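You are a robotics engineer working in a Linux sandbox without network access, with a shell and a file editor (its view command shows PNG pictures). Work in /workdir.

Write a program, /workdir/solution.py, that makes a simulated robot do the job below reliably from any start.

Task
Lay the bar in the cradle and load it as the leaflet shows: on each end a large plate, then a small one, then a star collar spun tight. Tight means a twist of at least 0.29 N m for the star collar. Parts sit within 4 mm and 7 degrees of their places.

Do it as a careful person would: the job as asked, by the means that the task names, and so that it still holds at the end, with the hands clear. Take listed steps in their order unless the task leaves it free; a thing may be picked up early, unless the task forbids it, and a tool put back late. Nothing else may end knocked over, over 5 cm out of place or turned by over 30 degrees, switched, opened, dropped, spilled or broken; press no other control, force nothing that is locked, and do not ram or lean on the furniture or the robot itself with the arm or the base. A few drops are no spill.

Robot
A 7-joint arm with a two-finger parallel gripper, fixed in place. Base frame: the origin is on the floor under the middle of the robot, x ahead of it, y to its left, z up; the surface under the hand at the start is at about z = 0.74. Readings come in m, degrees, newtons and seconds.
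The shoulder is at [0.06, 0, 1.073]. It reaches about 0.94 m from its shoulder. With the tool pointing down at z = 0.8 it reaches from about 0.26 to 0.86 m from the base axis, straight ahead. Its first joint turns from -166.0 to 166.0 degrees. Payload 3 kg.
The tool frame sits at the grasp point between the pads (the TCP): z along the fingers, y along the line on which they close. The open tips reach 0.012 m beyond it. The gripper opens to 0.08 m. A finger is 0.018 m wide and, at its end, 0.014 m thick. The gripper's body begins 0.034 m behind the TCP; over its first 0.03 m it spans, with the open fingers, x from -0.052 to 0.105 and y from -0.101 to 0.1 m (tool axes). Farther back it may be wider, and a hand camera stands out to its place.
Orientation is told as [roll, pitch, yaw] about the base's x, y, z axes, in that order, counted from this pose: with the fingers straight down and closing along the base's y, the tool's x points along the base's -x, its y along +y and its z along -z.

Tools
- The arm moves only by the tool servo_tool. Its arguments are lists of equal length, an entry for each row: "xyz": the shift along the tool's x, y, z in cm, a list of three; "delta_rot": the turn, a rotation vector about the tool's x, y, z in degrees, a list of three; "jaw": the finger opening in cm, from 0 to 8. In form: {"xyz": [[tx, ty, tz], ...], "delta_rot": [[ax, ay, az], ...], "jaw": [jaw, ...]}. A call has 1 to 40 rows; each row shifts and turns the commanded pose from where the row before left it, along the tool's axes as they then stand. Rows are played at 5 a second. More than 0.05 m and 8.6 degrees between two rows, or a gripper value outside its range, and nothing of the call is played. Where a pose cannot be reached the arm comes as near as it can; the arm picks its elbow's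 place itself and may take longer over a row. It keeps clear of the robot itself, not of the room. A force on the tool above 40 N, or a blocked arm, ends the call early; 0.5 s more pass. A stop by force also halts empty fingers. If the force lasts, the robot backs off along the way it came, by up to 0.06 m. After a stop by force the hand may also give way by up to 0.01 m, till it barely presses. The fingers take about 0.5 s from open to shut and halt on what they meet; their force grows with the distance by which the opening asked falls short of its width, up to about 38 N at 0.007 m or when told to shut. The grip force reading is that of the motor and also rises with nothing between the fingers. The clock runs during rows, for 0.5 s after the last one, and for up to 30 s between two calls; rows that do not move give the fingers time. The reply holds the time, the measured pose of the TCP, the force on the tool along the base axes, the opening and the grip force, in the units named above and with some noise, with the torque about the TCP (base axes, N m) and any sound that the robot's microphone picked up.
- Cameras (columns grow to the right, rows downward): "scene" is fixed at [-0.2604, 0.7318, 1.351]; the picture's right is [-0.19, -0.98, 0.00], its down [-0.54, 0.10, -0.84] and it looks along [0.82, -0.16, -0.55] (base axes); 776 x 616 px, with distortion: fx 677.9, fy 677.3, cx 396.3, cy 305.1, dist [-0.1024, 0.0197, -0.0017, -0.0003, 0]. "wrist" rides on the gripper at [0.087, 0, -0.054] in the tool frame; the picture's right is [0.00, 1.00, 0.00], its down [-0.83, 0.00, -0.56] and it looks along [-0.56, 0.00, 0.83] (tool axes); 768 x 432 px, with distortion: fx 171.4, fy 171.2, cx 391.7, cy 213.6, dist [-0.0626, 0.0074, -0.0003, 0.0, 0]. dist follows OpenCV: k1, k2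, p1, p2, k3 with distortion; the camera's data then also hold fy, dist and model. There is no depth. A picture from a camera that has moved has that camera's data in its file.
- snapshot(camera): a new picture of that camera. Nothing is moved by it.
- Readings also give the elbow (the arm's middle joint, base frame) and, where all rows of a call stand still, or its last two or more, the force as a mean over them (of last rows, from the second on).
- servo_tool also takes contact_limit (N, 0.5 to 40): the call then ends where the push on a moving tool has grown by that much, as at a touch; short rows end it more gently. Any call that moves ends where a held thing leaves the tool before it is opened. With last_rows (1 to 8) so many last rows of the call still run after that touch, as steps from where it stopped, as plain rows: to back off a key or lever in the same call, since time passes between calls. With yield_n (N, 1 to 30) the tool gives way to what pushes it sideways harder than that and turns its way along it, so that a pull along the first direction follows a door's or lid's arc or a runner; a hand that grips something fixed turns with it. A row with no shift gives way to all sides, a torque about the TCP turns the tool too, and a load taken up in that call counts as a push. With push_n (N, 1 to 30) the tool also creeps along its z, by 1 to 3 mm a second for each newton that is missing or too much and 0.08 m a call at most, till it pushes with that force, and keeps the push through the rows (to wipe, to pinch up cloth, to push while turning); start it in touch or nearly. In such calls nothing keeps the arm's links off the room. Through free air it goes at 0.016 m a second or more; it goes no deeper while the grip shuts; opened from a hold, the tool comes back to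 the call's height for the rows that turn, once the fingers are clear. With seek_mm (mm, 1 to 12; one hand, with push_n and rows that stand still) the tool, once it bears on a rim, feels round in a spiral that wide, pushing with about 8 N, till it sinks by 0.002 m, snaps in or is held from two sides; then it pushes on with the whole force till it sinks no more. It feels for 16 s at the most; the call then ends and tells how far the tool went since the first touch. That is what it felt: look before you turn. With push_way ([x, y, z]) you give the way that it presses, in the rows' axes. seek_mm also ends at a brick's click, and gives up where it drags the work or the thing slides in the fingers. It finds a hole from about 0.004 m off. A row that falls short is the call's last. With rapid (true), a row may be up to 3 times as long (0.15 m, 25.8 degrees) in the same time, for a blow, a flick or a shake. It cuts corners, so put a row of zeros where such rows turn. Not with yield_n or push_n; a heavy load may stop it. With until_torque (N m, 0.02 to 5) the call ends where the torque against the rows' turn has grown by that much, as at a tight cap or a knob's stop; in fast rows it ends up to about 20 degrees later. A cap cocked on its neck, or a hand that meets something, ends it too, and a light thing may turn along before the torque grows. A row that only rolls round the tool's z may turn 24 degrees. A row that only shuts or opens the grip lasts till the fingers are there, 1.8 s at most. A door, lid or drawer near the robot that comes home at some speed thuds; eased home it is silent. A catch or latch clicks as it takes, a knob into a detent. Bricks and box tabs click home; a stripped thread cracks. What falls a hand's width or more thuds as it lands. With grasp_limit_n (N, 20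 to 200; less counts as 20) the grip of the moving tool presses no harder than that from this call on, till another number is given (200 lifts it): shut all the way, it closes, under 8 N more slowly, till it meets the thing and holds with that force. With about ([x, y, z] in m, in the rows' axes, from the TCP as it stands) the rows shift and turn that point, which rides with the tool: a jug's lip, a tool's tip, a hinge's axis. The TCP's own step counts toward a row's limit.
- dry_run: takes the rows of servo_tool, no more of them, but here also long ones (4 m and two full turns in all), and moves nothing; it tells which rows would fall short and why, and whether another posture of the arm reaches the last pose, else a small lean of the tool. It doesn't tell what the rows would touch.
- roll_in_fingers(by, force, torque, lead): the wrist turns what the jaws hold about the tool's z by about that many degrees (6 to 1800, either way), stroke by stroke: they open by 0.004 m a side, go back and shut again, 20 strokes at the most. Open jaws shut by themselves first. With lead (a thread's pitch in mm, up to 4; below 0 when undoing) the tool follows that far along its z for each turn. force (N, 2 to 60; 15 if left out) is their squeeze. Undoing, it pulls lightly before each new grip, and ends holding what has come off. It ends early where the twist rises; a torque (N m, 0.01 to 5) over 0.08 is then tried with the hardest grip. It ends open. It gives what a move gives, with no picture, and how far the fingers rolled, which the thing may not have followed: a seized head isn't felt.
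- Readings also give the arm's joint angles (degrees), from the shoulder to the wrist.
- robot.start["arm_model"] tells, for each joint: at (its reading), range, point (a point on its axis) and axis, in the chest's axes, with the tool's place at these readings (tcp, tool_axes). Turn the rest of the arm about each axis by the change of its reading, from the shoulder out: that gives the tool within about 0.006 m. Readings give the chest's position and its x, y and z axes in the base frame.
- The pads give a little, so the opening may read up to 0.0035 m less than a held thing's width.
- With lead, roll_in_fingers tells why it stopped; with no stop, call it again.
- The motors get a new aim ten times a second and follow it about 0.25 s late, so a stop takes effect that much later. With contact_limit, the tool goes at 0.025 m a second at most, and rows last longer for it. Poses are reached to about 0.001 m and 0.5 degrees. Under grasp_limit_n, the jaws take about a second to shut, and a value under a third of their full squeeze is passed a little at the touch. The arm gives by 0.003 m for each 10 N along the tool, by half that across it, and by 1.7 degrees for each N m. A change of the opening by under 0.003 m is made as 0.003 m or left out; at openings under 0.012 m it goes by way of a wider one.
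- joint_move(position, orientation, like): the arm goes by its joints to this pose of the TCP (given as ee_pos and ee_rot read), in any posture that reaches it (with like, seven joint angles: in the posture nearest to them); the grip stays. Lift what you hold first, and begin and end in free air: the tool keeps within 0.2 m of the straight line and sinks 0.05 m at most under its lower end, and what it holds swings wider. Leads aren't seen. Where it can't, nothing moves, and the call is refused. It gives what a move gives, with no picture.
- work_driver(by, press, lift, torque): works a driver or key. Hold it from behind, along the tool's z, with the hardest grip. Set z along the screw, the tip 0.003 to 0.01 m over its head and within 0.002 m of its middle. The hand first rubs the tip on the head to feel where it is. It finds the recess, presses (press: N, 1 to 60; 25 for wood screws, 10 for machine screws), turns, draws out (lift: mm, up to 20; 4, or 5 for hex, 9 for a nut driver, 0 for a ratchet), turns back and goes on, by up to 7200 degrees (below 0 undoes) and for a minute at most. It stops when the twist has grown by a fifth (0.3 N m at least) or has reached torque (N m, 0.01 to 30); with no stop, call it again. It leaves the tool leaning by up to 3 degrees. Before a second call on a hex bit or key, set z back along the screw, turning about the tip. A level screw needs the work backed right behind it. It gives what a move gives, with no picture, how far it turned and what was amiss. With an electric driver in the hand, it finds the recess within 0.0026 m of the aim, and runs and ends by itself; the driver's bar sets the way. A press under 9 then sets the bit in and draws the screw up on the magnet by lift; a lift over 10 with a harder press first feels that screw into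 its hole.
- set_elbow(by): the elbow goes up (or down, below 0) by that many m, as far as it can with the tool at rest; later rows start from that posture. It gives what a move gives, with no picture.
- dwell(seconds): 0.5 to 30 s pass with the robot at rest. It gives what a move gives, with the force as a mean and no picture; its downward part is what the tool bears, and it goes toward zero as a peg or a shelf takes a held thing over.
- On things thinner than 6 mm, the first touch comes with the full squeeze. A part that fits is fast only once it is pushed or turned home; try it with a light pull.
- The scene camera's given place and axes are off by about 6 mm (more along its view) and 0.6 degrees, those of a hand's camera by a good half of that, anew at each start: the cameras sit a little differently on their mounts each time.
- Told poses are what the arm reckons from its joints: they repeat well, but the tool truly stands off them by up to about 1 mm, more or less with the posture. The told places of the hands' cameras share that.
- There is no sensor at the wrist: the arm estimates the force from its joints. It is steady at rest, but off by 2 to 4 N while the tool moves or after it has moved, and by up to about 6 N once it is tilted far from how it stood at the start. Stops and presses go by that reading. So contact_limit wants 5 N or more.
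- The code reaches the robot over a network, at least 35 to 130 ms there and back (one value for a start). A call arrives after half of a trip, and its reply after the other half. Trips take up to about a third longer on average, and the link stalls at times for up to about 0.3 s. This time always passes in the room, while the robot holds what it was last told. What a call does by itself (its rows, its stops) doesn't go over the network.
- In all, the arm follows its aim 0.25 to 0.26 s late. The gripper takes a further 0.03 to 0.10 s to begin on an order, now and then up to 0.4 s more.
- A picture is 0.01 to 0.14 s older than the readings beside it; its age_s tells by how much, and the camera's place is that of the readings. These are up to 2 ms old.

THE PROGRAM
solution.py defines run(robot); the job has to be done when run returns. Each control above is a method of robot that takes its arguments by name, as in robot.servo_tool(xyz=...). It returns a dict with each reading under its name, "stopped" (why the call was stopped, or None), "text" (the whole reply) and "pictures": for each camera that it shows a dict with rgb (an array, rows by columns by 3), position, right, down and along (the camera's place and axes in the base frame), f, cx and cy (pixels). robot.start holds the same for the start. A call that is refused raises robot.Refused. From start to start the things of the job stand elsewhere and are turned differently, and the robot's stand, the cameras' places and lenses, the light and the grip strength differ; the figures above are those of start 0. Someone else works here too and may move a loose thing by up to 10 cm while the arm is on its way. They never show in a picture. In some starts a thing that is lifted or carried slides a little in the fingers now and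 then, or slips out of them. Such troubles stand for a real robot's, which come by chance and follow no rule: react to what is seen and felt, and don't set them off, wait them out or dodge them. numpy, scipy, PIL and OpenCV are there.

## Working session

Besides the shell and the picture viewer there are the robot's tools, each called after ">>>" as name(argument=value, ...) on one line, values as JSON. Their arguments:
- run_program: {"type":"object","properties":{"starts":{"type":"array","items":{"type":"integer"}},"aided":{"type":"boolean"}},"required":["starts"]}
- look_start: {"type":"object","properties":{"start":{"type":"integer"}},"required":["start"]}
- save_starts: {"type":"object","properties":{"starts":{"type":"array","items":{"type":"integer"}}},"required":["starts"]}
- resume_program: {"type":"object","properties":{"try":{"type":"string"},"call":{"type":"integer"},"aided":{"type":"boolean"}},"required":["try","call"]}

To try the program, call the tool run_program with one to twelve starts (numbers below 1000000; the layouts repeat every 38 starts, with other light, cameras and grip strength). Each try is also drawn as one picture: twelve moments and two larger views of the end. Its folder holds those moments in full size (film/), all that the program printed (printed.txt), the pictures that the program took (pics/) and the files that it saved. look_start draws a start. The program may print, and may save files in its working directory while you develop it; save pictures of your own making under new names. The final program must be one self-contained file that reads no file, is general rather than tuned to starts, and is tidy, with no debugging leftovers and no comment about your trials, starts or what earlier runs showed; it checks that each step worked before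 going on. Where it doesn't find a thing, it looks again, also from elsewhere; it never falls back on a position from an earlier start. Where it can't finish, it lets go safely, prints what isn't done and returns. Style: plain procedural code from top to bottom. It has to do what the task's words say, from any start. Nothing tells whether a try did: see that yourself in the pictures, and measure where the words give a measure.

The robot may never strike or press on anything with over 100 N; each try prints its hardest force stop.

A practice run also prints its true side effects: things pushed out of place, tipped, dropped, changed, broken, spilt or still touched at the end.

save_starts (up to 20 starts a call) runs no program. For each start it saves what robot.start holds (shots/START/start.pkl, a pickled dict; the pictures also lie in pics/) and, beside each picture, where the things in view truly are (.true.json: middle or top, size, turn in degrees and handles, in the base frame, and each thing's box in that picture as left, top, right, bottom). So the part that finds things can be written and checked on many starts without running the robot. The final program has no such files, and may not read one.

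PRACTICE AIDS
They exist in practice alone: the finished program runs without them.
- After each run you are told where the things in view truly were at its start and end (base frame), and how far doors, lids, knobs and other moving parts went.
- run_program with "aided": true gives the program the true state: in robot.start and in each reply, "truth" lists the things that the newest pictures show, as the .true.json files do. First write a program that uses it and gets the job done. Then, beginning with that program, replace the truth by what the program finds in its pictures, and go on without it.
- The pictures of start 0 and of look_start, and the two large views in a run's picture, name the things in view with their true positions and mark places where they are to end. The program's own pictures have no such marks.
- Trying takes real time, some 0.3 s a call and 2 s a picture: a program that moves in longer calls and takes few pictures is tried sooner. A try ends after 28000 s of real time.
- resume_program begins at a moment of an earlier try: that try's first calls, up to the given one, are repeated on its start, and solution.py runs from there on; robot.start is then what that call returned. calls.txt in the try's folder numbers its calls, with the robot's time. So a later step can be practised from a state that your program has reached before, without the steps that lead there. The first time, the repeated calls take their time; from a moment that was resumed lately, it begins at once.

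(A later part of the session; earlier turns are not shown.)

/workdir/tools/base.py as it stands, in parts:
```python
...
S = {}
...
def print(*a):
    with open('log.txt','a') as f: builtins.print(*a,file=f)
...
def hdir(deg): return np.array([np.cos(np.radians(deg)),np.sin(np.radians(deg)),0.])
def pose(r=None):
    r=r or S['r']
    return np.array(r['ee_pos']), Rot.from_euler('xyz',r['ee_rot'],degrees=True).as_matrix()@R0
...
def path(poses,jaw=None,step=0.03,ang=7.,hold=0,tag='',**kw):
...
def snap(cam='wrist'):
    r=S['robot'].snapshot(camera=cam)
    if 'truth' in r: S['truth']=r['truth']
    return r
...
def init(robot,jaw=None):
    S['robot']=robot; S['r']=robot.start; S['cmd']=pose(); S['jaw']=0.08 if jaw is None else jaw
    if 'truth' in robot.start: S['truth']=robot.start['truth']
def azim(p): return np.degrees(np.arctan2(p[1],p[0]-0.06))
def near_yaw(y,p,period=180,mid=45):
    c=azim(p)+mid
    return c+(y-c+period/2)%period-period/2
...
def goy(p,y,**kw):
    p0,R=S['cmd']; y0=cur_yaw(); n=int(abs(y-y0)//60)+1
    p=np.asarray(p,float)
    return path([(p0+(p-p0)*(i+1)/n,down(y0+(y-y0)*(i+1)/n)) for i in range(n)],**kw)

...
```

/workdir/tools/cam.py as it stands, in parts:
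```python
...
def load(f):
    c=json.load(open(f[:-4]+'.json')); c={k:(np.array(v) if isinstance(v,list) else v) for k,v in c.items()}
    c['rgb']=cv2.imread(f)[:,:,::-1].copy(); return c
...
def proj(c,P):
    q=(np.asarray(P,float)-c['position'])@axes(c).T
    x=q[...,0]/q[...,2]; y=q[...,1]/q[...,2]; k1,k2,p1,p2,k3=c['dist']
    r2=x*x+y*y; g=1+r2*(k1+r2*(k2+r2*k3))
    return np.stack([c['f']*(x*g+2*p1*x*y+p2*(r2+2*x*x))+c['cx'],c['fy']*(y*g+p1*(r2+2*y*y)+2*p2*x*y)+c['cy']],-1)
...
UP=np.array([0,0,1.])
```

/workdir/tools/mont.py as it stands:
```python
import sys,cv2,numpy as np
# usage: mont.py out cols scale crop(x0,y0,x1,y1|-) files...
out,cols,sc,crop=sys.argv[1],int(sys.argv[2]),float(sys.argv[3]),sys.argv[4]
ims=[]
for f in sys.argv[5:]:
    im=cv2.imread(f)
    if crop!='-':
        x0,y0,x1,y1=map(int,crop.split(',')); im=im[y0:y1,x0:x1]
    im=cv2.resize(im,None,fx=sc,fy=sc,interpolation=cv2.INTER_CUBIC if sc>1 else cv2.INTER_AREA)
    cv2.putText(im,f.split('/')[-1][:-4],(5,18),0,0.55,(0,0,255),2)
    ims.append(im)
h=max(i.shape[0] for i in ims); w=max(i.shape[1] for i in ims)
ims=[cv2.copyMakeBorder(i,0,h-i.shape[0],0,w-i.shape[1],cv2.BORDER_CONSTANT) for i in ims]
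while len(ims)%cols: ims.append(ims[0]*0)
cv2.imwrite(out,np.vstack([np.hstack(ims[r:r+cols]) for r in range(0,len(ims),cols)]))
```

View /workdir/out/m.png

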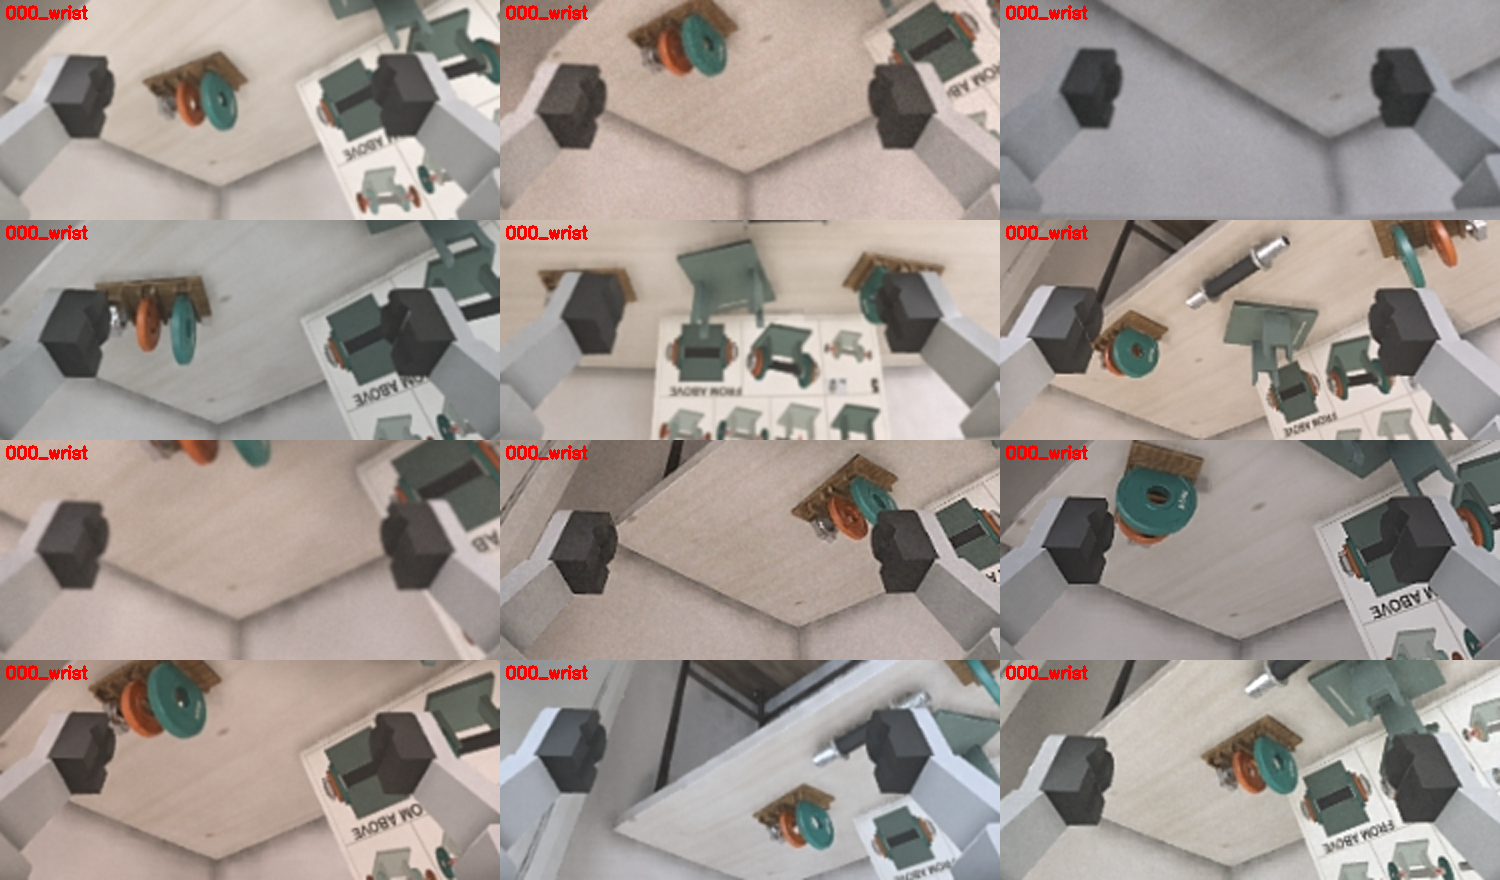

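```bash
cd /workdir && cat > exp.py <<'E'
def run(robot):
    init(robot)
    seen={}
    def keep():
        t=S['truth']; t=t['things'] if isinstance(t,dict) else t
        for x in t:
            for k in list(seen):
                if k[0]==x['name'] and (np.linalg.norm(np.array(k[1])-x['centre'])<0.11): del seen[k]
            seen[(x['name'],tuple(x['centre']))]=x
    tags=[]
    def look(tag):
        path([S['cmd']],hold=1); r=snap(); keep(); tags.append((tag,S['r']['width'],r['truth']))
    keep()
    azs=[10,45,80]
    if azim(pose()[0])>45: azs=azs[::-1]
    for az in azs:
        goy(np.array([0.06,0,1.05])+0.48*hdir(az),az); look('survey')
    def get(n): return [x for x in seen.values() if n in x['name']]
    def lim(p):
        r=np.hypot(p[0]-0.06,p[1]); return p-hdir(azim(p))*max(0,r-0.78)
    t=get('cradle')[0]; c=np.array(t['centre']); e=near_yaw(t['yaw']+90,c,mid=0)
    for y,z in ((azim(c),0.96),(e,0.9),(e+90,0.92)):
        goy(lim(c*[1,1,0]+[0,0,z]),y); look('cradle')
    t=get('bar')[0]; b=np.array(t['centre']); y=near_yaw(t['yaw']+90,b,mid=90)
    goy(b*[1,1,0]+[0,0,0.93],y); goy(b*[1,1,0]+[0,0,0.89],y); look('bar'); goy(b*[1,1,0]+[0,0,0.96],y)
    for L in get('large'):
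        p=np.array(L['centre']); y=near_yaw(L['yaw'],p,mid=0)
        goy(lim(p*[1,1,0]+[0,0,0.97]),y); goy(lim(p*[1,1,0]+[0,0,0.89]),y); look('large')
        ks=[k for k in get('collar') if np.linalg.norm(np.array(k['centre'])-p)<0.13]
        if ks:
            k=np.array(ks[0]['centre']); d=k-p; y=near_yaw(np.degrees(np.arctan2(d[1],d[0]))+180,k,360)
            if -105<y-azim(k)<195:
                goy(lim(k*[1,1,0]+[0,0,0.93]),y); goy(lim(k*[1,1,0]+[0,0,0.85]),y); look('collar')
        goy(S['cmd'][0]*[1,1,0]+[0,0,0.97],y)
    pickle.dump(tags,open('tags.pkl','wb'))
E
cat tools/base.py exp.py > solution.py
```

```text
(no output)
```

>>> run_program(starts=[0,1,2,3,4,5,6,7,8,10,16,17], aided=true)

```text
start 0: the program ran to its end; ended at 58 s after 41 calls; force stops 0; side effects: none; picture: runs/026_start0/film.png
truly, at the start (base frame, m): dumbbell cradle middle [0.512, 0.631, 0.788], turned 24.0 degrees; dumbbell bar middle [0.412, 0.535, 0.762], turned -137.0 degrees; large weight plate middle [0.33, 0.722, 0.794], turned 80.0 degrees; small weight plate middle [0.279, 0.734, 0.784], turned -100.0 degrees; large weight plate middle [0.734, 0.413, 0.794], turned -151.0 degrees; small weight plate middle [0.757, 0.366, 0.784], turned 29.0 degrees; star collar middle [0.228, 0.742, 0.772], turned 163.0 degrees; star collar middle [0.784, 0.321, 0.772], turned -67.0 degrees; plate stand middle [0.279, 0.733, 0.751], turned -10.0 degrees
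truly, at the end (base frame, m): dumbbell cradle middle [0.512, 0.631, 0.788], turned 24.0 degrees; dumbbell bar middle [0.412, 0.535, 0.762], turned -137.0 degrees; large weight plate middle [0.33, 0.722, 0.794], turned 80.0 degrees; small weight plate middle [0.279, 0.734, 0.784], turned -100.0 degrees; large weight plate middle [0.734, 0.413, 0.794], turned -151.0 degrees; small weight plate middle [0.757, 0.366, 0.784], turned 29.0 degrees; star collar middle [0.228, 0.742, 0.772], turned 163.0 degrees; star collar middle [0.784, 0.321, 0.772], turned -67.0 degrees; plate stand middle [0.758, 0.367, 0.751], turned -61.0 degrees

start 1: the program ran to its end; ended at 50 s after 37 calls; force stops 0; side effects: none; picture: runs/026_start1/film.png
truly, at the start (base frame, m): dumbbell cradle middle [0.487, 0.545, 0.788], turned 132.0 degrees; dumbbell bar middle [0.38, 0.43, 0.762], turned -134.0 degrees; large weight plate middle [0.234, 0.628, 0.794], turned 57.0 degrees; small weight plate middle [0.192, 0.659, 0.784], turned -123.0 degrees; large weight plate middle [0.632, 0.293, 0.794], turned -146.0 degrees; small weight plate middle [0.659, 0.249, 0.784], turned 34.0 degrees; star collar middle [0.148, 0.687, 0.772], turned 140.0 degrees; star collar middle [0.689, 0.206, 0.772], turned -63.0 degrees
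truly, at the end (base frame, m): dumbbell cradle middle [0.487, 0.545, 0.788], turned 132.0 degrees; dumbbell bar middle [0.38, 0.43, 0.762], turned -134.0 degrees; large weight plate middle [0.234, 0.628, 0.794], turned 57.0 degrees; small weight plate middle [0.192, 0.659, 0.784], turned -123.0 degrees; large weight plate middle [0.632, 0.293, 0.794], turned -146.0 degrees; small weight plate middle [0.659, 0.249, 0.784], turned 34.0 degrees; star collar middle [0.148, 0.687, 0.772], turned 140.0 degrees; star collar middle [0.689, 0.206, 0.772], turned -63.0 degrees; plate stand middle [0.66, 0.249, 0.751], turned -56.0 degrees

start 2: the program ran to its end; ended at 64 s after 41 calls; force stops 0; side effects: none; picture: runs/026_start2/film.png
truly, at the start (base frame, m): dumbbell cradle middle [0.385, 0.592, 0.788], turned -145.0 degrees; dumbbell bar middle [0.209, 0.55, 0.762], turned -132.0 degrees; large weight plate middle [0.05, 0.743, 0.794], turned 8.0 degrees; small weight plate middle [0.046, 0.795, 0.784], turned -172.0 degrees; large weight plate middle [0.56, 0.458, 0.794], turned -143.0 degrees; small weight plate middle [0.589, 0.414, 0.784], turned 36.0 degrees; star collar middle [0.038, 0.846, 0.772], turned 91.0 degrees; star collar middle [0.621, 0.373, 0.772], turned -60.0 degrees; plate stand middle [0.59, 0.415, 0.751], turned -54.0 degrees
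truly, at the end (base frame, m): dumbbell cradle middle [0.385, 0.592, 0.788], turned -145.0 degrees; dumbbell bar middle [0.209, 0.55, 0.762], turned -132.0 degrees; large weight plate middle [0.05, 0.743, 0.794], turned 8.0 degrees; small weight plate middle [0.046, 0.795, 0.784], turned -172.0 degrees; large weight plate middle [0.56, 0.458, 0.794], turned -143.0 degrees; small weight plate middle [0.589, 0.414, 0.784], turned 36.0 degrees; star collar middle [0.038, 0.846, 0.772], turned 91.0 degrees; star collar middle [0.621, 0.373, 0.772], turned -60.0 degrees; plate stand middle [0.59, 0.415, 0.751], turned -54.0 degrees; leaflet middle [0.499, 0.781, 0.873], turned -47.0 degrees

start 3: the program ran to its end; ended at 55 s after 41 calls; force stops 0; side effects: none; picture: runs/026_start3/film.png
truly, at the start (base frame, m): dumbbell cradle middle [0.549, 0.44, 0.788], turned 26.0 degrees; dumbbell bar middle [0.5, 0.244, 0.762], turned -133.0 degrees; large weight plate middle [0.426, 0.607, 0.794], turned 74.0 degrees; small weight plate middle [0.377, 0.625, 0.784], turned -106.0 degrees; large weight plate middle [0.78, 0.154, 0.794], turned -173.0 degrees; small weight plate middle [0.784, 0.102, 0.784], turned 7.0 degrees; star collar middle [0.326, 0.638, 0.772], turned 157.0 degrees; star collar middle [0.791, 0.05, 0.772], turned -90.0 degrees
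truly, at the end (base frame, m): dumbbell cradle middle [0.549, 0.44, 0.788], turned 26.0 degrees; dumbbell bar middle [0.5, 0.244, 0.762], turned -133.0 degrees; large weight plate middle [0.426, 0.607, 0.794], turned 74.0 degrees; small weight plate middle [0.377, 0.625, 0.784], turned -106.0 degrees; large weight plate middle [0.78, 0.154, 0.794], turned -173.0 degrees; small weight plate middle [0.784, 0.102, 0.784], turned 7.0 degrees; star collar middle [0.326, 0.638, 0.772], turned 157.0 degrees; star collar middle [0.791, 0.05, 0.772], turned -90.0 degrees; plate stand middle [0.785, 0.102, 0.751], turned -83.0 degrees

start 4: the program ran to its end; ended at 51 s after 37 calls; force stops 0; side effects: none; picture: runs/026_start4/film.png
truly, at the start (base frame, m): dumbbell cradle middle [0.795, 0.079, 0.788], turned 108.0 degrees; dumbbell bar middle [0.629, 0.165, 0.762], turned -178.0 degrees; large weight plate middle [0.782, 0.323, 0.794], turned -14.0 degrees; small weight plate middle [0.797, 0.373, 0.784], turned 165.0 degrees; large weight plate middle [0.822, -0.127, 0.794], turned -176.0 degrees; small weight plate middle [0.822, -0.179, 0.784], turned 3.0 degrees; star collar middle [0.81, 0.423, 0.772], turned 69.0 degrees; star collar middle [0.826, -0.231, 0.772], turned -93.0 degrees
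truly, at the end (base frame, m): dumbbell cradle middle [0.795, 0.079, 0.788], turned 108.0 degrees; dumbbell bar middle [0.629, 0.165, 0.762], turned -178.0 degrees; large weight plate middle [0.782, 0.323, 0.794], turned -14.0 degrees; small weight plate middle [0.797, 0.373, 0.784], turned 165.0 degrees; large weight plate middle [0.822, -0.127, 0.794], turned -176.0 degrees; small weight plate middle [0.822, -0.179, 0.784], turned 3.0 degrees; star collar middle [0.81, 0.423, 0.772], turned 69.0 degrees; star collar middle [0.826, -0.231, 0.772], turned -93.0 degrees; plate stand middle [0.796, 0.373, 0.751], turned -105.0 degrees; leaflet middle [1.005, 0.152, 0.873], turned -89.0 degrees

start 5: the program ran to its end; ended at 63 s after 37 calls; force stops 0; side effects: none; picture: runs/026_start5/film.png
truly, at the start (base frame, m): dumbbell cradle middle [0.572, 0.568, 0.788], turned 170.0 degrees; dumbbell bar middle [0.402, 0.504, 0.762], turned -135.0 degrees; large weight plate middle [0.326, 0.751, 0.794], turned 26.0 degrees; small weight plate middle [0.306, 0.799, 0.784], turned -154.0 degrees; large weight plate middle [0.582, 0.32, 0.794], turned -132.0 degrees; small weight plate middle [0.618, 0.283, 0.784], turned 48.0 degrees; star collar middle [0.283, 0.846, 0.772], turned 109.0 degrees; star collar middle [0.658, 0.249, 0.772], turned -49.0 degrees
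truly, at the end (base frame, m): dumbbell cradle middle [0.572, 0.568, 0.788], turned 170.0 degrees; dumbbell bar middle [0.402, 0.504, 0.762], turned -135.0 degrees; large weight plate middle [0.326, 0.751, 0.794], turned 26.0 degrees; small weight plate middle [0.306, 0.799, 0.784], turned -154.0 degrees; large weight plate middle [0.582, 0.32, 0.794], turned -132.0 degrees; small weight plate middle [0.618, 0.283, 0.784], turned 48.0 degrees; star collar middle [0.283, 0.846, 0.772], turned 109.0 degrees; star collar middle [0.658, 0.249, 0.772], turned -49.0 degrees; plate stand middle [0.619, 0.283, 0.751], turned -42.0 degrees

start 6: the program ran to its end; ended at 50 s after 37 calls; force stops 0; side effects: none; picture: runs/026_start6/film.png
truly, at the start (base frame, m): dumbbell cradle middle [0.463, 0.545, 0.788], turned -113.0 degrees; dumbbell bar middle [0.351, 0.419, 0.762], turned -136.0 degrees; large weight plate middle [0.219, 0.645, 0.794], turned 33.0 degrees; small weight plate middle [0.193, 0.691, 0.784], turned -148.0 degrees; large weight plate middle [0.541, 0.366, 0.794], turned -155.0 degrees; small weight plate middle [0.561, 0.318, 0.784], turned 25.0 degrees; star collar middle [0.164, 0.734, 0.772], turned 116.0 degrees; star collar middle [0.584, 0.271, 0.772], turned -72.0 degrees; plate stand middle [0.562, 0.318, 0.751], turned -65.0 degrees; leaflet middle [0.579, 0.72, 0.873], turned -45.0 degrees
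truly, at the end (base frame, m): dumbbell cradle middle [0.463, 0.545, 0.788], turned -113.0 degrees; dumbbell bar middle [0.351, 0.419, 0.762], turned -136.0 degrees; large weight plate middle [0.219, 0.645, 0.794], turned 33.0 degrees; small weight plate middle [0.193, 0.691, 0.784], turned -148.0 degrees; large weight plate middle [0.541, 0.366, 0.794], turned -155.0 degrees; small weight plate middle [0.561, 0.318, 0.784], turned 25.0 degrees; star collar middle [0.164, 0.734, 0.772], turned 116.0 degrees; star collar middle [0.584, 0.271, 0.772], turned -72.0 degrees; plate stand middle [0.192, 0.69, 0.751], turned -58.0 degrees; leaflet middle [0.579, 0.72, 0.873], turned -45.0 degrees; plate stand middle [0.562, 0.318, 0.751], turned -65.0 degrees

start 7: the program ran to its end; ended at 65 s after 37 calls; force stops 1, the hardest at 64 N; side effects: none; picture: runs/026_start7/film.png
truly, at the start (base frame, m): dumbbell cradle middle [0.349, 0.727, 0.788], turned -147.0 degrees; dumbbell bar middle [0.286, 0.545, 0.762], turned -132.0 degrees; large weight plate middle [0.141, 0.751, 0.794], turned 39.0 degrees; small weight plate middle [0.11, 0.793, 0.784], turned -141.0 degrees; large weight plate middle [0.511, 0.516, 0.794], turned -124.0 degrees; small weight plate middle [0.553, 0.484, 0.784], turned 56.0 degrees; star collar middle [0.077, 0.833, 0.772], turned 122.0 degrees; star collar middle [0.596, 0.456, 0.772], turned -41.0 degrees
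truly, at the end (base frame, m): dumbbell cradle middle [0.349, 0.727, 0.788], turned -147.0 degrees; dumbbell bar middle [0.286, 0.545, 0.762], turned -132.0 degrees; large weight plate middle [0.141, 0.751, 0.794], turned 39.0 degrees; small weight plate middle [0.11, 0.793, 0.784], turned -141.0 degrees; large weight plate middle [0.511, 0.516, 0.794], turned -124.0 degrees; small weight plate middle [0.553, 0.484, 0.784], turned 56.0 degrees; star collar middle [0.077, 0.833, 0.772], turned 122.0 degrees; star collar middle [0.596, 0.456, 0.772], turned -41.0 degrees; plate stand middle [0.553, 0.485, 0.751], turned -34.0 degrees; leaflet middle [0.549, 0.807, 0.873], turned -44.0 degrees

start 8: the program ran to its end; ended at 55 s after 37 calls; force stops 0; side effects: none; picture: runs/026_start8/film.png
truly, at the start (base frame, m): dumbbell cradle middle [0.544, 0.548, 0.788], turned -127.0 degrees; dumbbell bar middle [0.421, 0.487, 0.762], turned -129.0 degrees; large weight plate middle [0.264, 0.735, 0.794], turned 51.0 degrees; small weight plate middle [0.225, 0.77, 0.784], turned -129.0 degrees; large weight plate middle [0.629, 0.298, 0.794], turned -111.0 degrees; small weight plate middle [0.676, 0.277, 0.784], turned 69.0 degrees; star collar middle [0.184, 0.802, 0.772], turned 135.0 degrees; star collar middle [0.725, 0.26, 0.772], turned -28.0 degrees; plate stand middle [0.677, 0.278, 0.751], turned -21.0 degrees
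truly, at the end (base frame, m): dumbbell cradle middle [0.544, 0.548, 0.788], turned -127.0 degrees; dumbbell bar middle [0.421, 0.487, 0.762], turned -129.0 degrees; large weight plate middle [0.264, 0.735, 0.794], turned 51.0 degrees; small weight plate middle [0.225, 0.77, 0.784], turned -129.0 degrees; large weight plate middle [0.629, 0.298, 0.794], turned -111.0 degrees; small weight plate middle [0.676, 0.277, 0.784], turned 69.0 degrees; star collar middle [0.184, 0.802, 0.772], turned 135.0 degrees; star collar middle [0.725, 0.26, 0.772], turned -28.0 degrees; plate stand middle [0.677, 0.278, 0.751], turned -21.0 degrees

start 10: the program ran to its end; ended at 56 s after 37 calls; force stops 1, the hardest at 40 N; side effects: none; picture: runs/026_start10/film.png
truly, at the start (base frame, m): dumbbell cradle middle [0.372, 0.761, 0.788], turned 75.0 degrees; dumbbell bar middle [0.309, 0.607, 0.762], turned -132.0 degrees; large weight plate middle [0.174, 0.73, 0.794], turned 44.0 degrees; small weight plate middle [0.14, 0.77, 0.784], turned -136.0 degrees; large weight plate middle [0.545, 0.547, 0.794], turned -128.0 degrees; small weight plate middle [0.584, 0.512, 0.784], turned 52.0 degrees; star collar middle [0.103, 0.806, 0.772], turned 127.0 degrees; star collar middle [0.626, 0.481, 0.772], turned -44.0 degrees
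truly, at the end (base frame, m): dumbbell cradle middle [0.372, 0.761, 0.788], turned 75.0 degrees; dumbbell bar middle [0.309, 0.607, 0.762], turned -132.0 degrees; large weight plate middle [0.174, 0.73, 0.794], turned 44.0 degrees; small weight plate middle [0.14, 0.77, 0.784], turned -136.0 degrees; large weight plate middle [0.545, 0.547, 0.794], turned -128.0 degrees; small weight plate middle [0.584, 0.512, 0.784], turned 52.0 degrees; star collar middle [0.103, 0.806, 0.772], turned 127.0 degrees; star collar middle [0.626, 0.481, 0.772], turned -44.0 degrees; plate stand middle [0.585, 0.513, 0.751], turned -38.0 degrees; leaflet middle [0.563, 0.867, 0.873], turned -45.0 degrees

start 16: the program ran to its end; ended at 50 s after 37 calls; force stops 0; side effects: none; picture: runs/026_start16/film.png
truly, at the start (base frame, m): dumbbell cradle middle [0.435, 0.607, 0.788], turned -155.0 degrees; dumbbell bar middle [0.372, 0.457, 0.762], turned -141.0 degrees; large weight plate middle [0.274, 0.779, 0.794], turned 66.0 degrees; small weight plate middle [0.228, 0.802, 0.784], turned -114.0 degrees; large weight plate middle [0.527, 0.369, 0.794], turned -123.0 degrees; small weight plate middle [0.569, 0.338, 0.784], turned 57.0 degrees; star collar middle [0.18, 0.822, 0.772], turned 150.0 degrees; star collar middle [0.613, 0.311, 0.772], turned -40.0 degrees; plate stand middle [0.569, 0.339, 0.751], turned -33.0 degrees
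truly, at the end (base frame, m): dumbbell cradle middle [0.435, 0.607, 0.788], turned -155.0 degrees; dumbbell bar middle [0.372, 0.457, 0.762], turned -141.0 degrees; large weight plate middle [0.274, 0.779, 0.794], turned 66.0 degrees; small weight plate middle [0.228, 0.802, 0.784], turned -114.0 degrees; large weight plate middle [0.527, 0.369, 0.794], turned -123.0 degrees; small weight plate middle [0.569, 0.338, 0.784], turned 57.0 degrees; star collar middle [0.18, 0.822, 0.772], turned 150.0 degrees; star collar middle [0.613, 0.311, 0.772], turned -40.0 degrees; plate stand middle [0.569, 0.339, 0.751], turned -33.0 degrees; leaflet middle [0.627, 0.734, 0.873], turned -45.0 degrees

start 17: the program ran to its end; ended at 62 s after 37 calls; force stops 0; side effects: none; picture: runs/026_start17/film.png
truly, at the start (base frame, m): dumbbell cradle middle [0.513, 0.624, 0.788], turned -36.0 degrees; dumbbell bar middle [0.367, 0.508, 0.762], turned -131.0 degrees; large weight plate middle [0.307, 0.753, 0.794], turned 9.0 degrees; small weight plate middle [0.302, 0.805, 0.784], turned -171.0 degrees; large weight plate middle [0.655, 0.479, 0.794], turned -140.0 degrees; small weight plate middle [0.686, 0.437, 0.784], turned 40.0 degrees; star collar middle [0.293, 0.856, 0.772], turned 93.0 degrees; star collar middle [0.721, 0.398, 0.772], turned -57.0 degrees
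truly, at the end (base frame, m): dumbbell cradle middle [0.513, 0.624, 0.788], turned -36.0 degrees; dumbbell bar middle [0.367, 0.508, 0.762], turned -131.0 degrees; large weight plate middle [0.307, 0.753, 0.794], turned 9.0 degrees; small weight plate middle [0.302, 0.805, 0.784], turned -171.0 degrees; large weight plate middle [0.655, 0.479, 0.794], turned -140.0 degrees; small weight plate middle [0.686, 0.437, 0.784], turned 40.0 degrees; star collar middle [0.293, 0.856, 0.772], turned 93.0 degrees; star collar middle [0.721, 0.398, 0.772], turned -57.0 degrees; plate stand middle [0.687, 0.438, 0.751], turned -50.0 degrees; leaflet middle [0.665, 0.76, 0.873], turned -45.0 degrees
```

```bash
cd /workdir; for s in 7 10; do grep -n -B2 -A2 STOP runs/026_start$s/log.txt | cut -c1-260; echo; done; grep -c "out of reach" runs/026_start*/log.txt; python3 - <<'E'
import pickle
t=pickle.load(open('runs/026_start7/tags.pkl','rb'))
print([x[0] for x in t])
for x in t:
    tt=x[2]['things'] if isinstance(x[2],dict) else x[2]
    for y in tt:
        if y['name']=='leaflet': print(y); break
    else: continue
    break
E
ls runs/026_start7/pics/*.png
```

```text
3- t 6.5 p [0.3993, 0.3394, 1.0503] rot [0.3, 0.0, 44.9] F [0.3, 0.5, -1.2] T [-0.06, 0.02, -0.07] w 0.08 g 0.0  
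4- t 7.5 p [0.3995, 0.3396, 1.0499] rot [0.2, 0.0, 45.0] F [0.29, 0.17, -1.19] T [-0.05, 0.06, -0.02] w 0.08 g 0.1  
5: t 10.3 p [0.5023, 0.1478, 1.0484] rot [-1.5, -0.1, 16.5] F [-0.9, 5.2, 0.4] T [-0.34, 0.03, -0.18] w 0.08 g 0.0 STOP stopped in row 10: the force on the tool passed its limit at 64 N (the readings are from a
6- t 11.3 p [0.5018, 0.1483, 1.0483] rot [-0.9, 0.0, 16.7] F [0.28, -0.17, 0.1] T [-0.03, 0.09, -0.06] w 0.08 g 0.1  
7- t 16.9 p [0.3452, 0.7255, 0.9672] rot [0.4, -0.4, 68.6] F [1.4, 0.6, -0.1] T [-0.1, 0.17, -0.05] w 0.08 g 0.0  

3- t 6.7 p [0.3996, 0.339, 1.0504] rot [0.0, 0.2, 45.1] F [0.5, -0.3, 1.3] T [0.07, 0.18, 0.03] w 0.0799 g 0.0  
4- t 7.7 p [0.3991, 0.3394, 1.0503] rot [-0.2, 0.2, 45.2] F [0.36, -0.16, 1.27] T [0.03, 0.17, 0.03] w 0.0799 g 0.1  
5: t 10.0 p [0.4906, 0.162, 1.0503] rot [0.1, -0.2, 20.8] F [-2.0, 0.8, 0.3] T [0.03, -0.04, 0.06] w 0.0799 g 0.1 STOP stopped in row 9: the force on the tool passed its limit at 40 N (the readings are from af
6- t 11.0 p [0.4908, 0.1621, 1.0503] rot [0.1, -0.3, 20.7] F [-1.89, 0.91, 0.49] T [-0.04, -0.05, 0.05] w 0.0799 g 0.1  
7- t 15.7 p [0.357, 0.7226, 0.9617] rot [0.0, 0.3, 67.7] F [-0.1, 0.6, 1.2] T [-0.02, -0.06, -0.06] w 0.0799 g 0.0  

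runs/026_start0/log.txt:0
runs/026_start1/log.txt:0
runs/026_start10/log.txt:0
runs/026_start16/log.txt:0
runs/026_start17/log.txt:0
runs/026_start2/log.txt:0
runs/026_start3/log.txt:0
runs/026_start4/log.txt:5
runs/026_start5/log.txt:0
runs/026_start6/log.txt:5
runs/026_start7/log.txt:0
runs/026_start8/log.txt:0
['survey', 'survey', 'survey', 'cradle', 'cradle', 'cradle', 'bar', 'large', 'large', 'collar']
{'name': 'leaflet', 'centre': [0.549, 0.807, 0.873], 'size': [0.42, 0.193, 0.265], 'yaw': -44.0, 'tilt': 0, 'foot_top_z': [0.74, 1.005]}
runs/026_start7/pics/000_scene.png
runs/026_start7/pics/000_wrist.png
runs/026_start7/pics/003_wrist.png
runs/026_start7/pics/007_wrist.png
runs/026_start7/pics/010_wrist.png
runs/026_start7/pics/014_wrist.png
runs/026_start7/pics/018_wrist.png
runs/026_start7/pics/021_wrist.png
runs/026_start7/pics/026_wrist.png
runs/026_start7/pics/032_wrist.png
runs/026_start7/pics/039_wrist.png
runs/026_start7/pics/044_wrist.png
```

```bash
cd /workdir && python3 tools/mont.py out/m.png 3 0.8 - $(ls runs/026_start7/pics/*wrist.png | tail -n +2)
```

```text
(no output)
```

View /workdir/out/m.png

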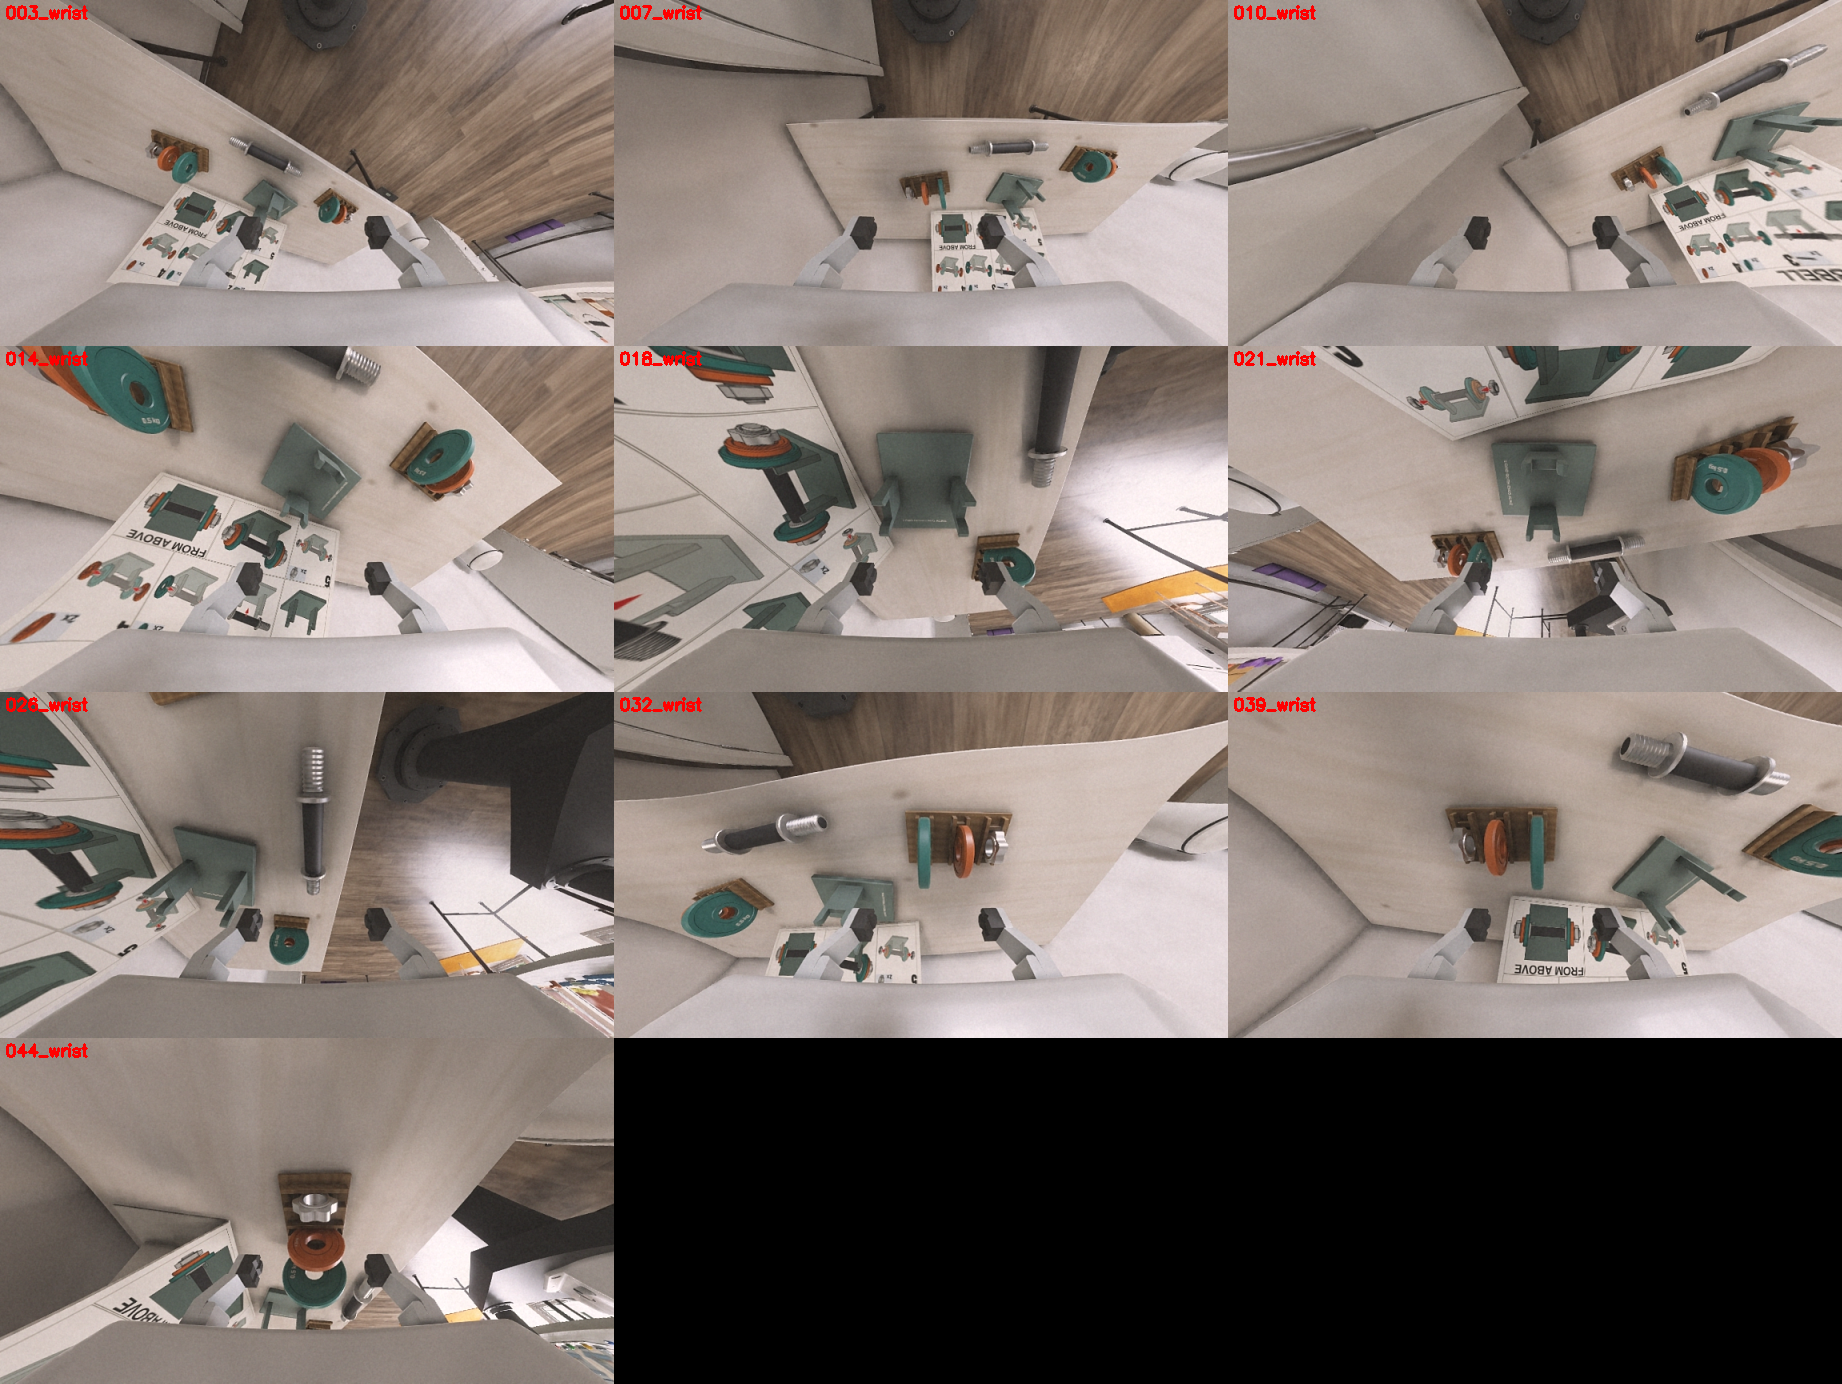

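```bash
cd /workdir && cat > tools/data.py <<'E'
import sys,glob,pickle; sys.path.insert(0,'tools')
from cam import *; from lay import things as things0
STARTS=[0,1,2,3,4,5,6,7,8,10,16,17]
def dataset(s):
    d=f'runs/026_start{s}'; tags=pickle.load(open(d+'/tags.pkl','rb'))
    fs=sorted(glob.glob(d+'/pics/*wrist.png'))[1:]
    T={}
    for t in things0(s): T[(t['name'],tuple(t['centre']))]=t
    for x in tags:
        for t in (x[2]['things'] if isinstance(x[2],dict) else x[2]): T[(t['name'],tuple(t['centre']))]=t
    return [(x[0],load(f)) for x,f in zip(tags,fs)], list(T.values()), load(d+'/pics/000_scene.png'), load(d+'/pics/000_wrist.png')
E
cat > /tmp/col.py <<'E'
import sys; sys.path.insert(0,'tools')
from data import *
import pickle
for i in range(0,38,3):
    st=pickle.load(open(f'shots/{i}/start.pkl','rb')); print(i,st['ee_pos'],[t['centre'] for t in things0(i) if 'cradle' in t['name']])
def norm(c):
    im=cv2.GaussianBlur(c['rgb'].astype(np.float32),(0,0),0.7)+4
    g=im.mean(2); lo,hi=np.percentile(g,[55,90]); w=np.median(im[(g>lo)&(g<hi)],0)
    return np.log(im/w),w
acc={k:[] for k in('large','small','cradle','bar','stand','table')}
for s in STARTS:
    V,T,sc,w0=dataset(s)
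    for tag,c in V+[('scene',sc)]:
        L,w=norm(c)
        for t in T:
            p=np.array(t['centre']); a=hdir(t['yaw']+90); b=hdir(t['yaw']); pts=[]
            if tag=='large' and 'large' in t['name']: k='large'; pts=[p+0.036*(np.cos(x)*b+np.sin(x)*UP) for x in np.linspace(.3,2.8,12)]
            if tag=='large' and 'small' in t['name']: k='small'; pts=[p+0.028*(np.cos(x)*b+np.sin(x)*UP) for x in np.linspace(.3,2.8,12)]
            if tag in('cradle','scene') and 'cradle' in t['name']: k='cradle'; pts=[p*[1,1,0]+UP*0.75+x*a+y*b for x in(-.04,0,.04) for y in (-.045,0,.045)]
            if tag in('bar','scene') and 'bar' in t['name']: k='bar'; pts=[p+x*a for x in np.linspace(-.035,.035,6)]
            if tag=='large' and 'stand' in t['name']: k='stand'; pts=[p+x*b+y*a for x in (-.07,-.026,.026,.07) for y in(-.03,.03)]
            if not pts or (tag!='scene' and np.linalg.norm((p-c['position'])[:2])>0.15): continue
            uv=proj(c,pts).round().astype(int)
            for u,v in uv:
                if 0<=u<L.shape[1] and 0<=v<L.shape[0]: acc[k].append(L[v,u])
for k,v in acc.items():
    if not v: continue
    v=np.array(v); f=np.stack([v[:,0]-v[:,1],v[:,2]-v[:,1],v[:,1]],1)
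    print(k,len(v)); print(np.percentile(f,[3,10,50,90,97],axis=0).T.round(2))
E
python3 /tmp/col.py
```

```text
0 [0.3348, 0.4485, 1.0508] [[0.512, 0.631, 0.788]]
3 [0.4253, 0.2348, 1.0161] [[0.549, 0.44, 0.788]]
6 [0.4259, 0.3638, 1.0001] [[0.463, 0.545, 0.788]]
9 [0.2257, 0.4493, 1.0133] [[0.332, 0.671, 0.788]]
12 [0.3175, 0.4611, 1.0905] [[0.577, 0.543, 0.788]]
15 [0.3487, 0.3843, 1.0535] [[0.55, 0.442, 0.788]]
18 [0.3636, 0.136, 1.0734] [[0.492, 0.665, 0.788]]
21 [0.3673, 0.3138, 1.0586] [[0.523, 0.452, 0.788]]
24 [-0.0437, 0.408, 1.0326] [[0.489, 0.593, 0.788]]
27 [0.4341, 0.2166, 1.0105] [[0.453, 0.523, 0.788]]
30 [0.3881, 0.1336, 1.0857] [[0.468, 0.645, 0.788]]
33 [0.1254, 0.5369, 1.0145] [[0.351, 0.66, 0.788]]
36 [0.1272, 0.4211, 1.0878] [[0.362, 0.622, 0.788]]
large 288
[[-0.56 -0.53 -0.45 -0.37 -0.22]
 [-0.05 -0.04 -0.02  0.01  0.05]
 [-0.71 -0.69 -0.61 -0.34 -0.14]]
small 288
[[ 0.25  0.31  0.47  0.53  0.55]
 [-0.47 -0.44 -0.32 -0.18 -0.11]
 [-1.1  -1.02 -0.8  -0.53 -0.27]]
cradle 432
[[-0.16 -0.15 -0.13 -0.11 -0.1 ]
 [-0.05 -0.04 -0.02 -0.    0.01]
 [-1.08 -0.92 -0.7  -0.51 -0.41]]
bar 144
[[-0.05 -0.04 -0.03 -0.    0.  ]
 [-0.04 -0.    0.03  0.04  0.05]
 [-1.14 -1.11 -1.   -0.89 -0.36]]
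stand 190
[[ 0.03  0.08  0.15  0.47  0.53]
 [-0.45 -0.34 -0.2  -0.06 -0.03]
 [-1.16 -1.11 -0.91 -0.57 -0.43]]
```

```bash
mkdir -p /workdir/src && cd /workdir && cat > src/a_head.py <<'E'
import cv2
import numpy as np
from scipy.ndimage import map_coordinates
from scipy.spatial.transform import Rotation

UP = np.array([0.0, 0.0, 1.0])
TOOL_DOWN = np.diag([-1.0, 1.0, -1.0])
SHOULDER = np.array([0.06, 0.0, 1.073])
TABLE = 0.74


def unit(v):
    return np.asarray(v, float) / np.linalg.norm(v)


def turn(axis, degrees):
    return Rotation.from_rotvec(unit(axis) * degrees, degrees=True).as_matrix()


def level(degrees):
    return np.array([np.cos(np.radians(degrees)), np.sin(np.radians(degrees)), 0.0])


def heading(v):
    return np.degrees(np.arctan2(v[1], v[0]))


def at_height(p, z):
    return np.array([p[0], p[1], z])


def box(x0, x1, y0, y1, z0, z1):
    return np.array([[x, y, z] for x in (x0, x1) for y in (y0, y1) for z in (z0, z1)])


def lathe(*profile, centre=(0.0, 0.0), sides=48):
    a = np.arange(sides) * 2 * np.pi / sides
    return np.array([[x, centre[0] + r * np.cos(t), centre[1] + r * np.sin(t)] for x, r in profile for t in a])
E
cat > src/c_vision.py <<'E'
def ramp(x, zero, one):
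    return np.clip((x - zero) / (one - zero), 0, 1)


def make_view(picture, shift=np.zeros(3)):
    rgb = picture["rgb"].astype(np.float32) + 4
    grey = rgb.mean(2)
    low, high = np.percentile(grey, [55, 90])
    rgb /= np.median(rgb[(grey >= low) & (grey <= high)], 0)
    log = np.log(cv2.GaussianBlur(rgb, (0, 0), 0.9))
    red, blue, light = log[..., 0] - log[..., 1], log[..., 2] - log[..., 1], log[..., 1]
    neutral = ramp(blue, -0.13, -0.07) * ramp(red, 0.11, 0.06)
    maps = {
        "teal": ramp(red, -0.2, -0.32),
        "orange": ramp(red, 0.26, 0.36),
        "green": ramp(red, -0.05, -0.1) * ramp(red, -0.32, -0.22) * ramp(light, -0.1, -0.25),
        "black": ramp(light, -0.55, -0.8) * ramp(red, -0.12, -0.07) * neutral,
        "wood": ramp(blue, -0.07, -0.13) * ramp(red, 0.36, 0.26) * ramp(light, -0.25, -0.45),
        "chrome": ramp(red, -0.12, -0.07) * neutral,
    }
    axes = np.array([picture["right"], picture["down"], picture["along"]])
    return {"eye": np.array(picture["position"]) + shift, "axes": axes, "picture": picture, "maps": maps,
            "rgb": cv2.GaussianBlur(rgb, (0, 0), 0.6), "last_row": 325 if picture["f"] < 400 else grey.shape[0]}


def project(view, points):
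    lens = view["picture"]
    q = (points - view["eye"]) @ view["axes"].T
    depth = np.maximum(q[..., 2], 1e-3)
    x, y = q[..., 0] / depth, q[..., 1] / depth
    k1, k2, p1, p2, k3 = lens["dist"]
    r2 = x * x + y * y
    gain = 1 + r2 * (k1 + r2 * (k2 + r2 * k3))
    return np.stack([lens["f"] * (x * gain + 2 * p1 * x * y + p2 * (r2 + 2 * x * x)) + lens["cx"],
                     lens["fy"] * (y * gain + p1 * (r2 + 2 * y * y) + 2 * p2 * x * y) + lens["cy"]], -1)


def in_view(view, pixels):
    return (pixels > 1).all(-1) & (pixels < [view["rgb"].shape[1] - 2, view["last_row"] - 2]).all(-1)


def sample(image, pixels):
    return map_coordinates(image, [pixels[..., 1], pixels[..., 0]], order=1, mode="nearest")
E
cat > /tmp/cls.py <<'E'
import sys; sys.path.insert(0,'tools')
from data import *
exec(open('src/a_head.py').read()); exec(open('src/c_vision.py').read())
col={'teal':(255,255,0),'orange':(0,128,255),'green':(0,255,0),'black':(255,0,255),'wood':(0,0,200)}
ims=[]
for s,k in ((2,1),(3,3),(6,7),(10,1),(16,-1)):
    V,T,sc,w0=dataset(s); c=V[k][1]; v=make_view(c)
    o=np.zeros(c['rgb'].shape)
    for n,cc in col.items(): o+=v['maps'][n][...,None]*cc
    ims.append(np.hstack([c['rgb'][:340,:,::-1],np.clip(o,0,255).astype(np.uint8)[:340]]))
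cv2.imwrite('out/m.png',np.vstack(ims))
E
python3 /tmp/cls.py
```

```text
(no output)
```

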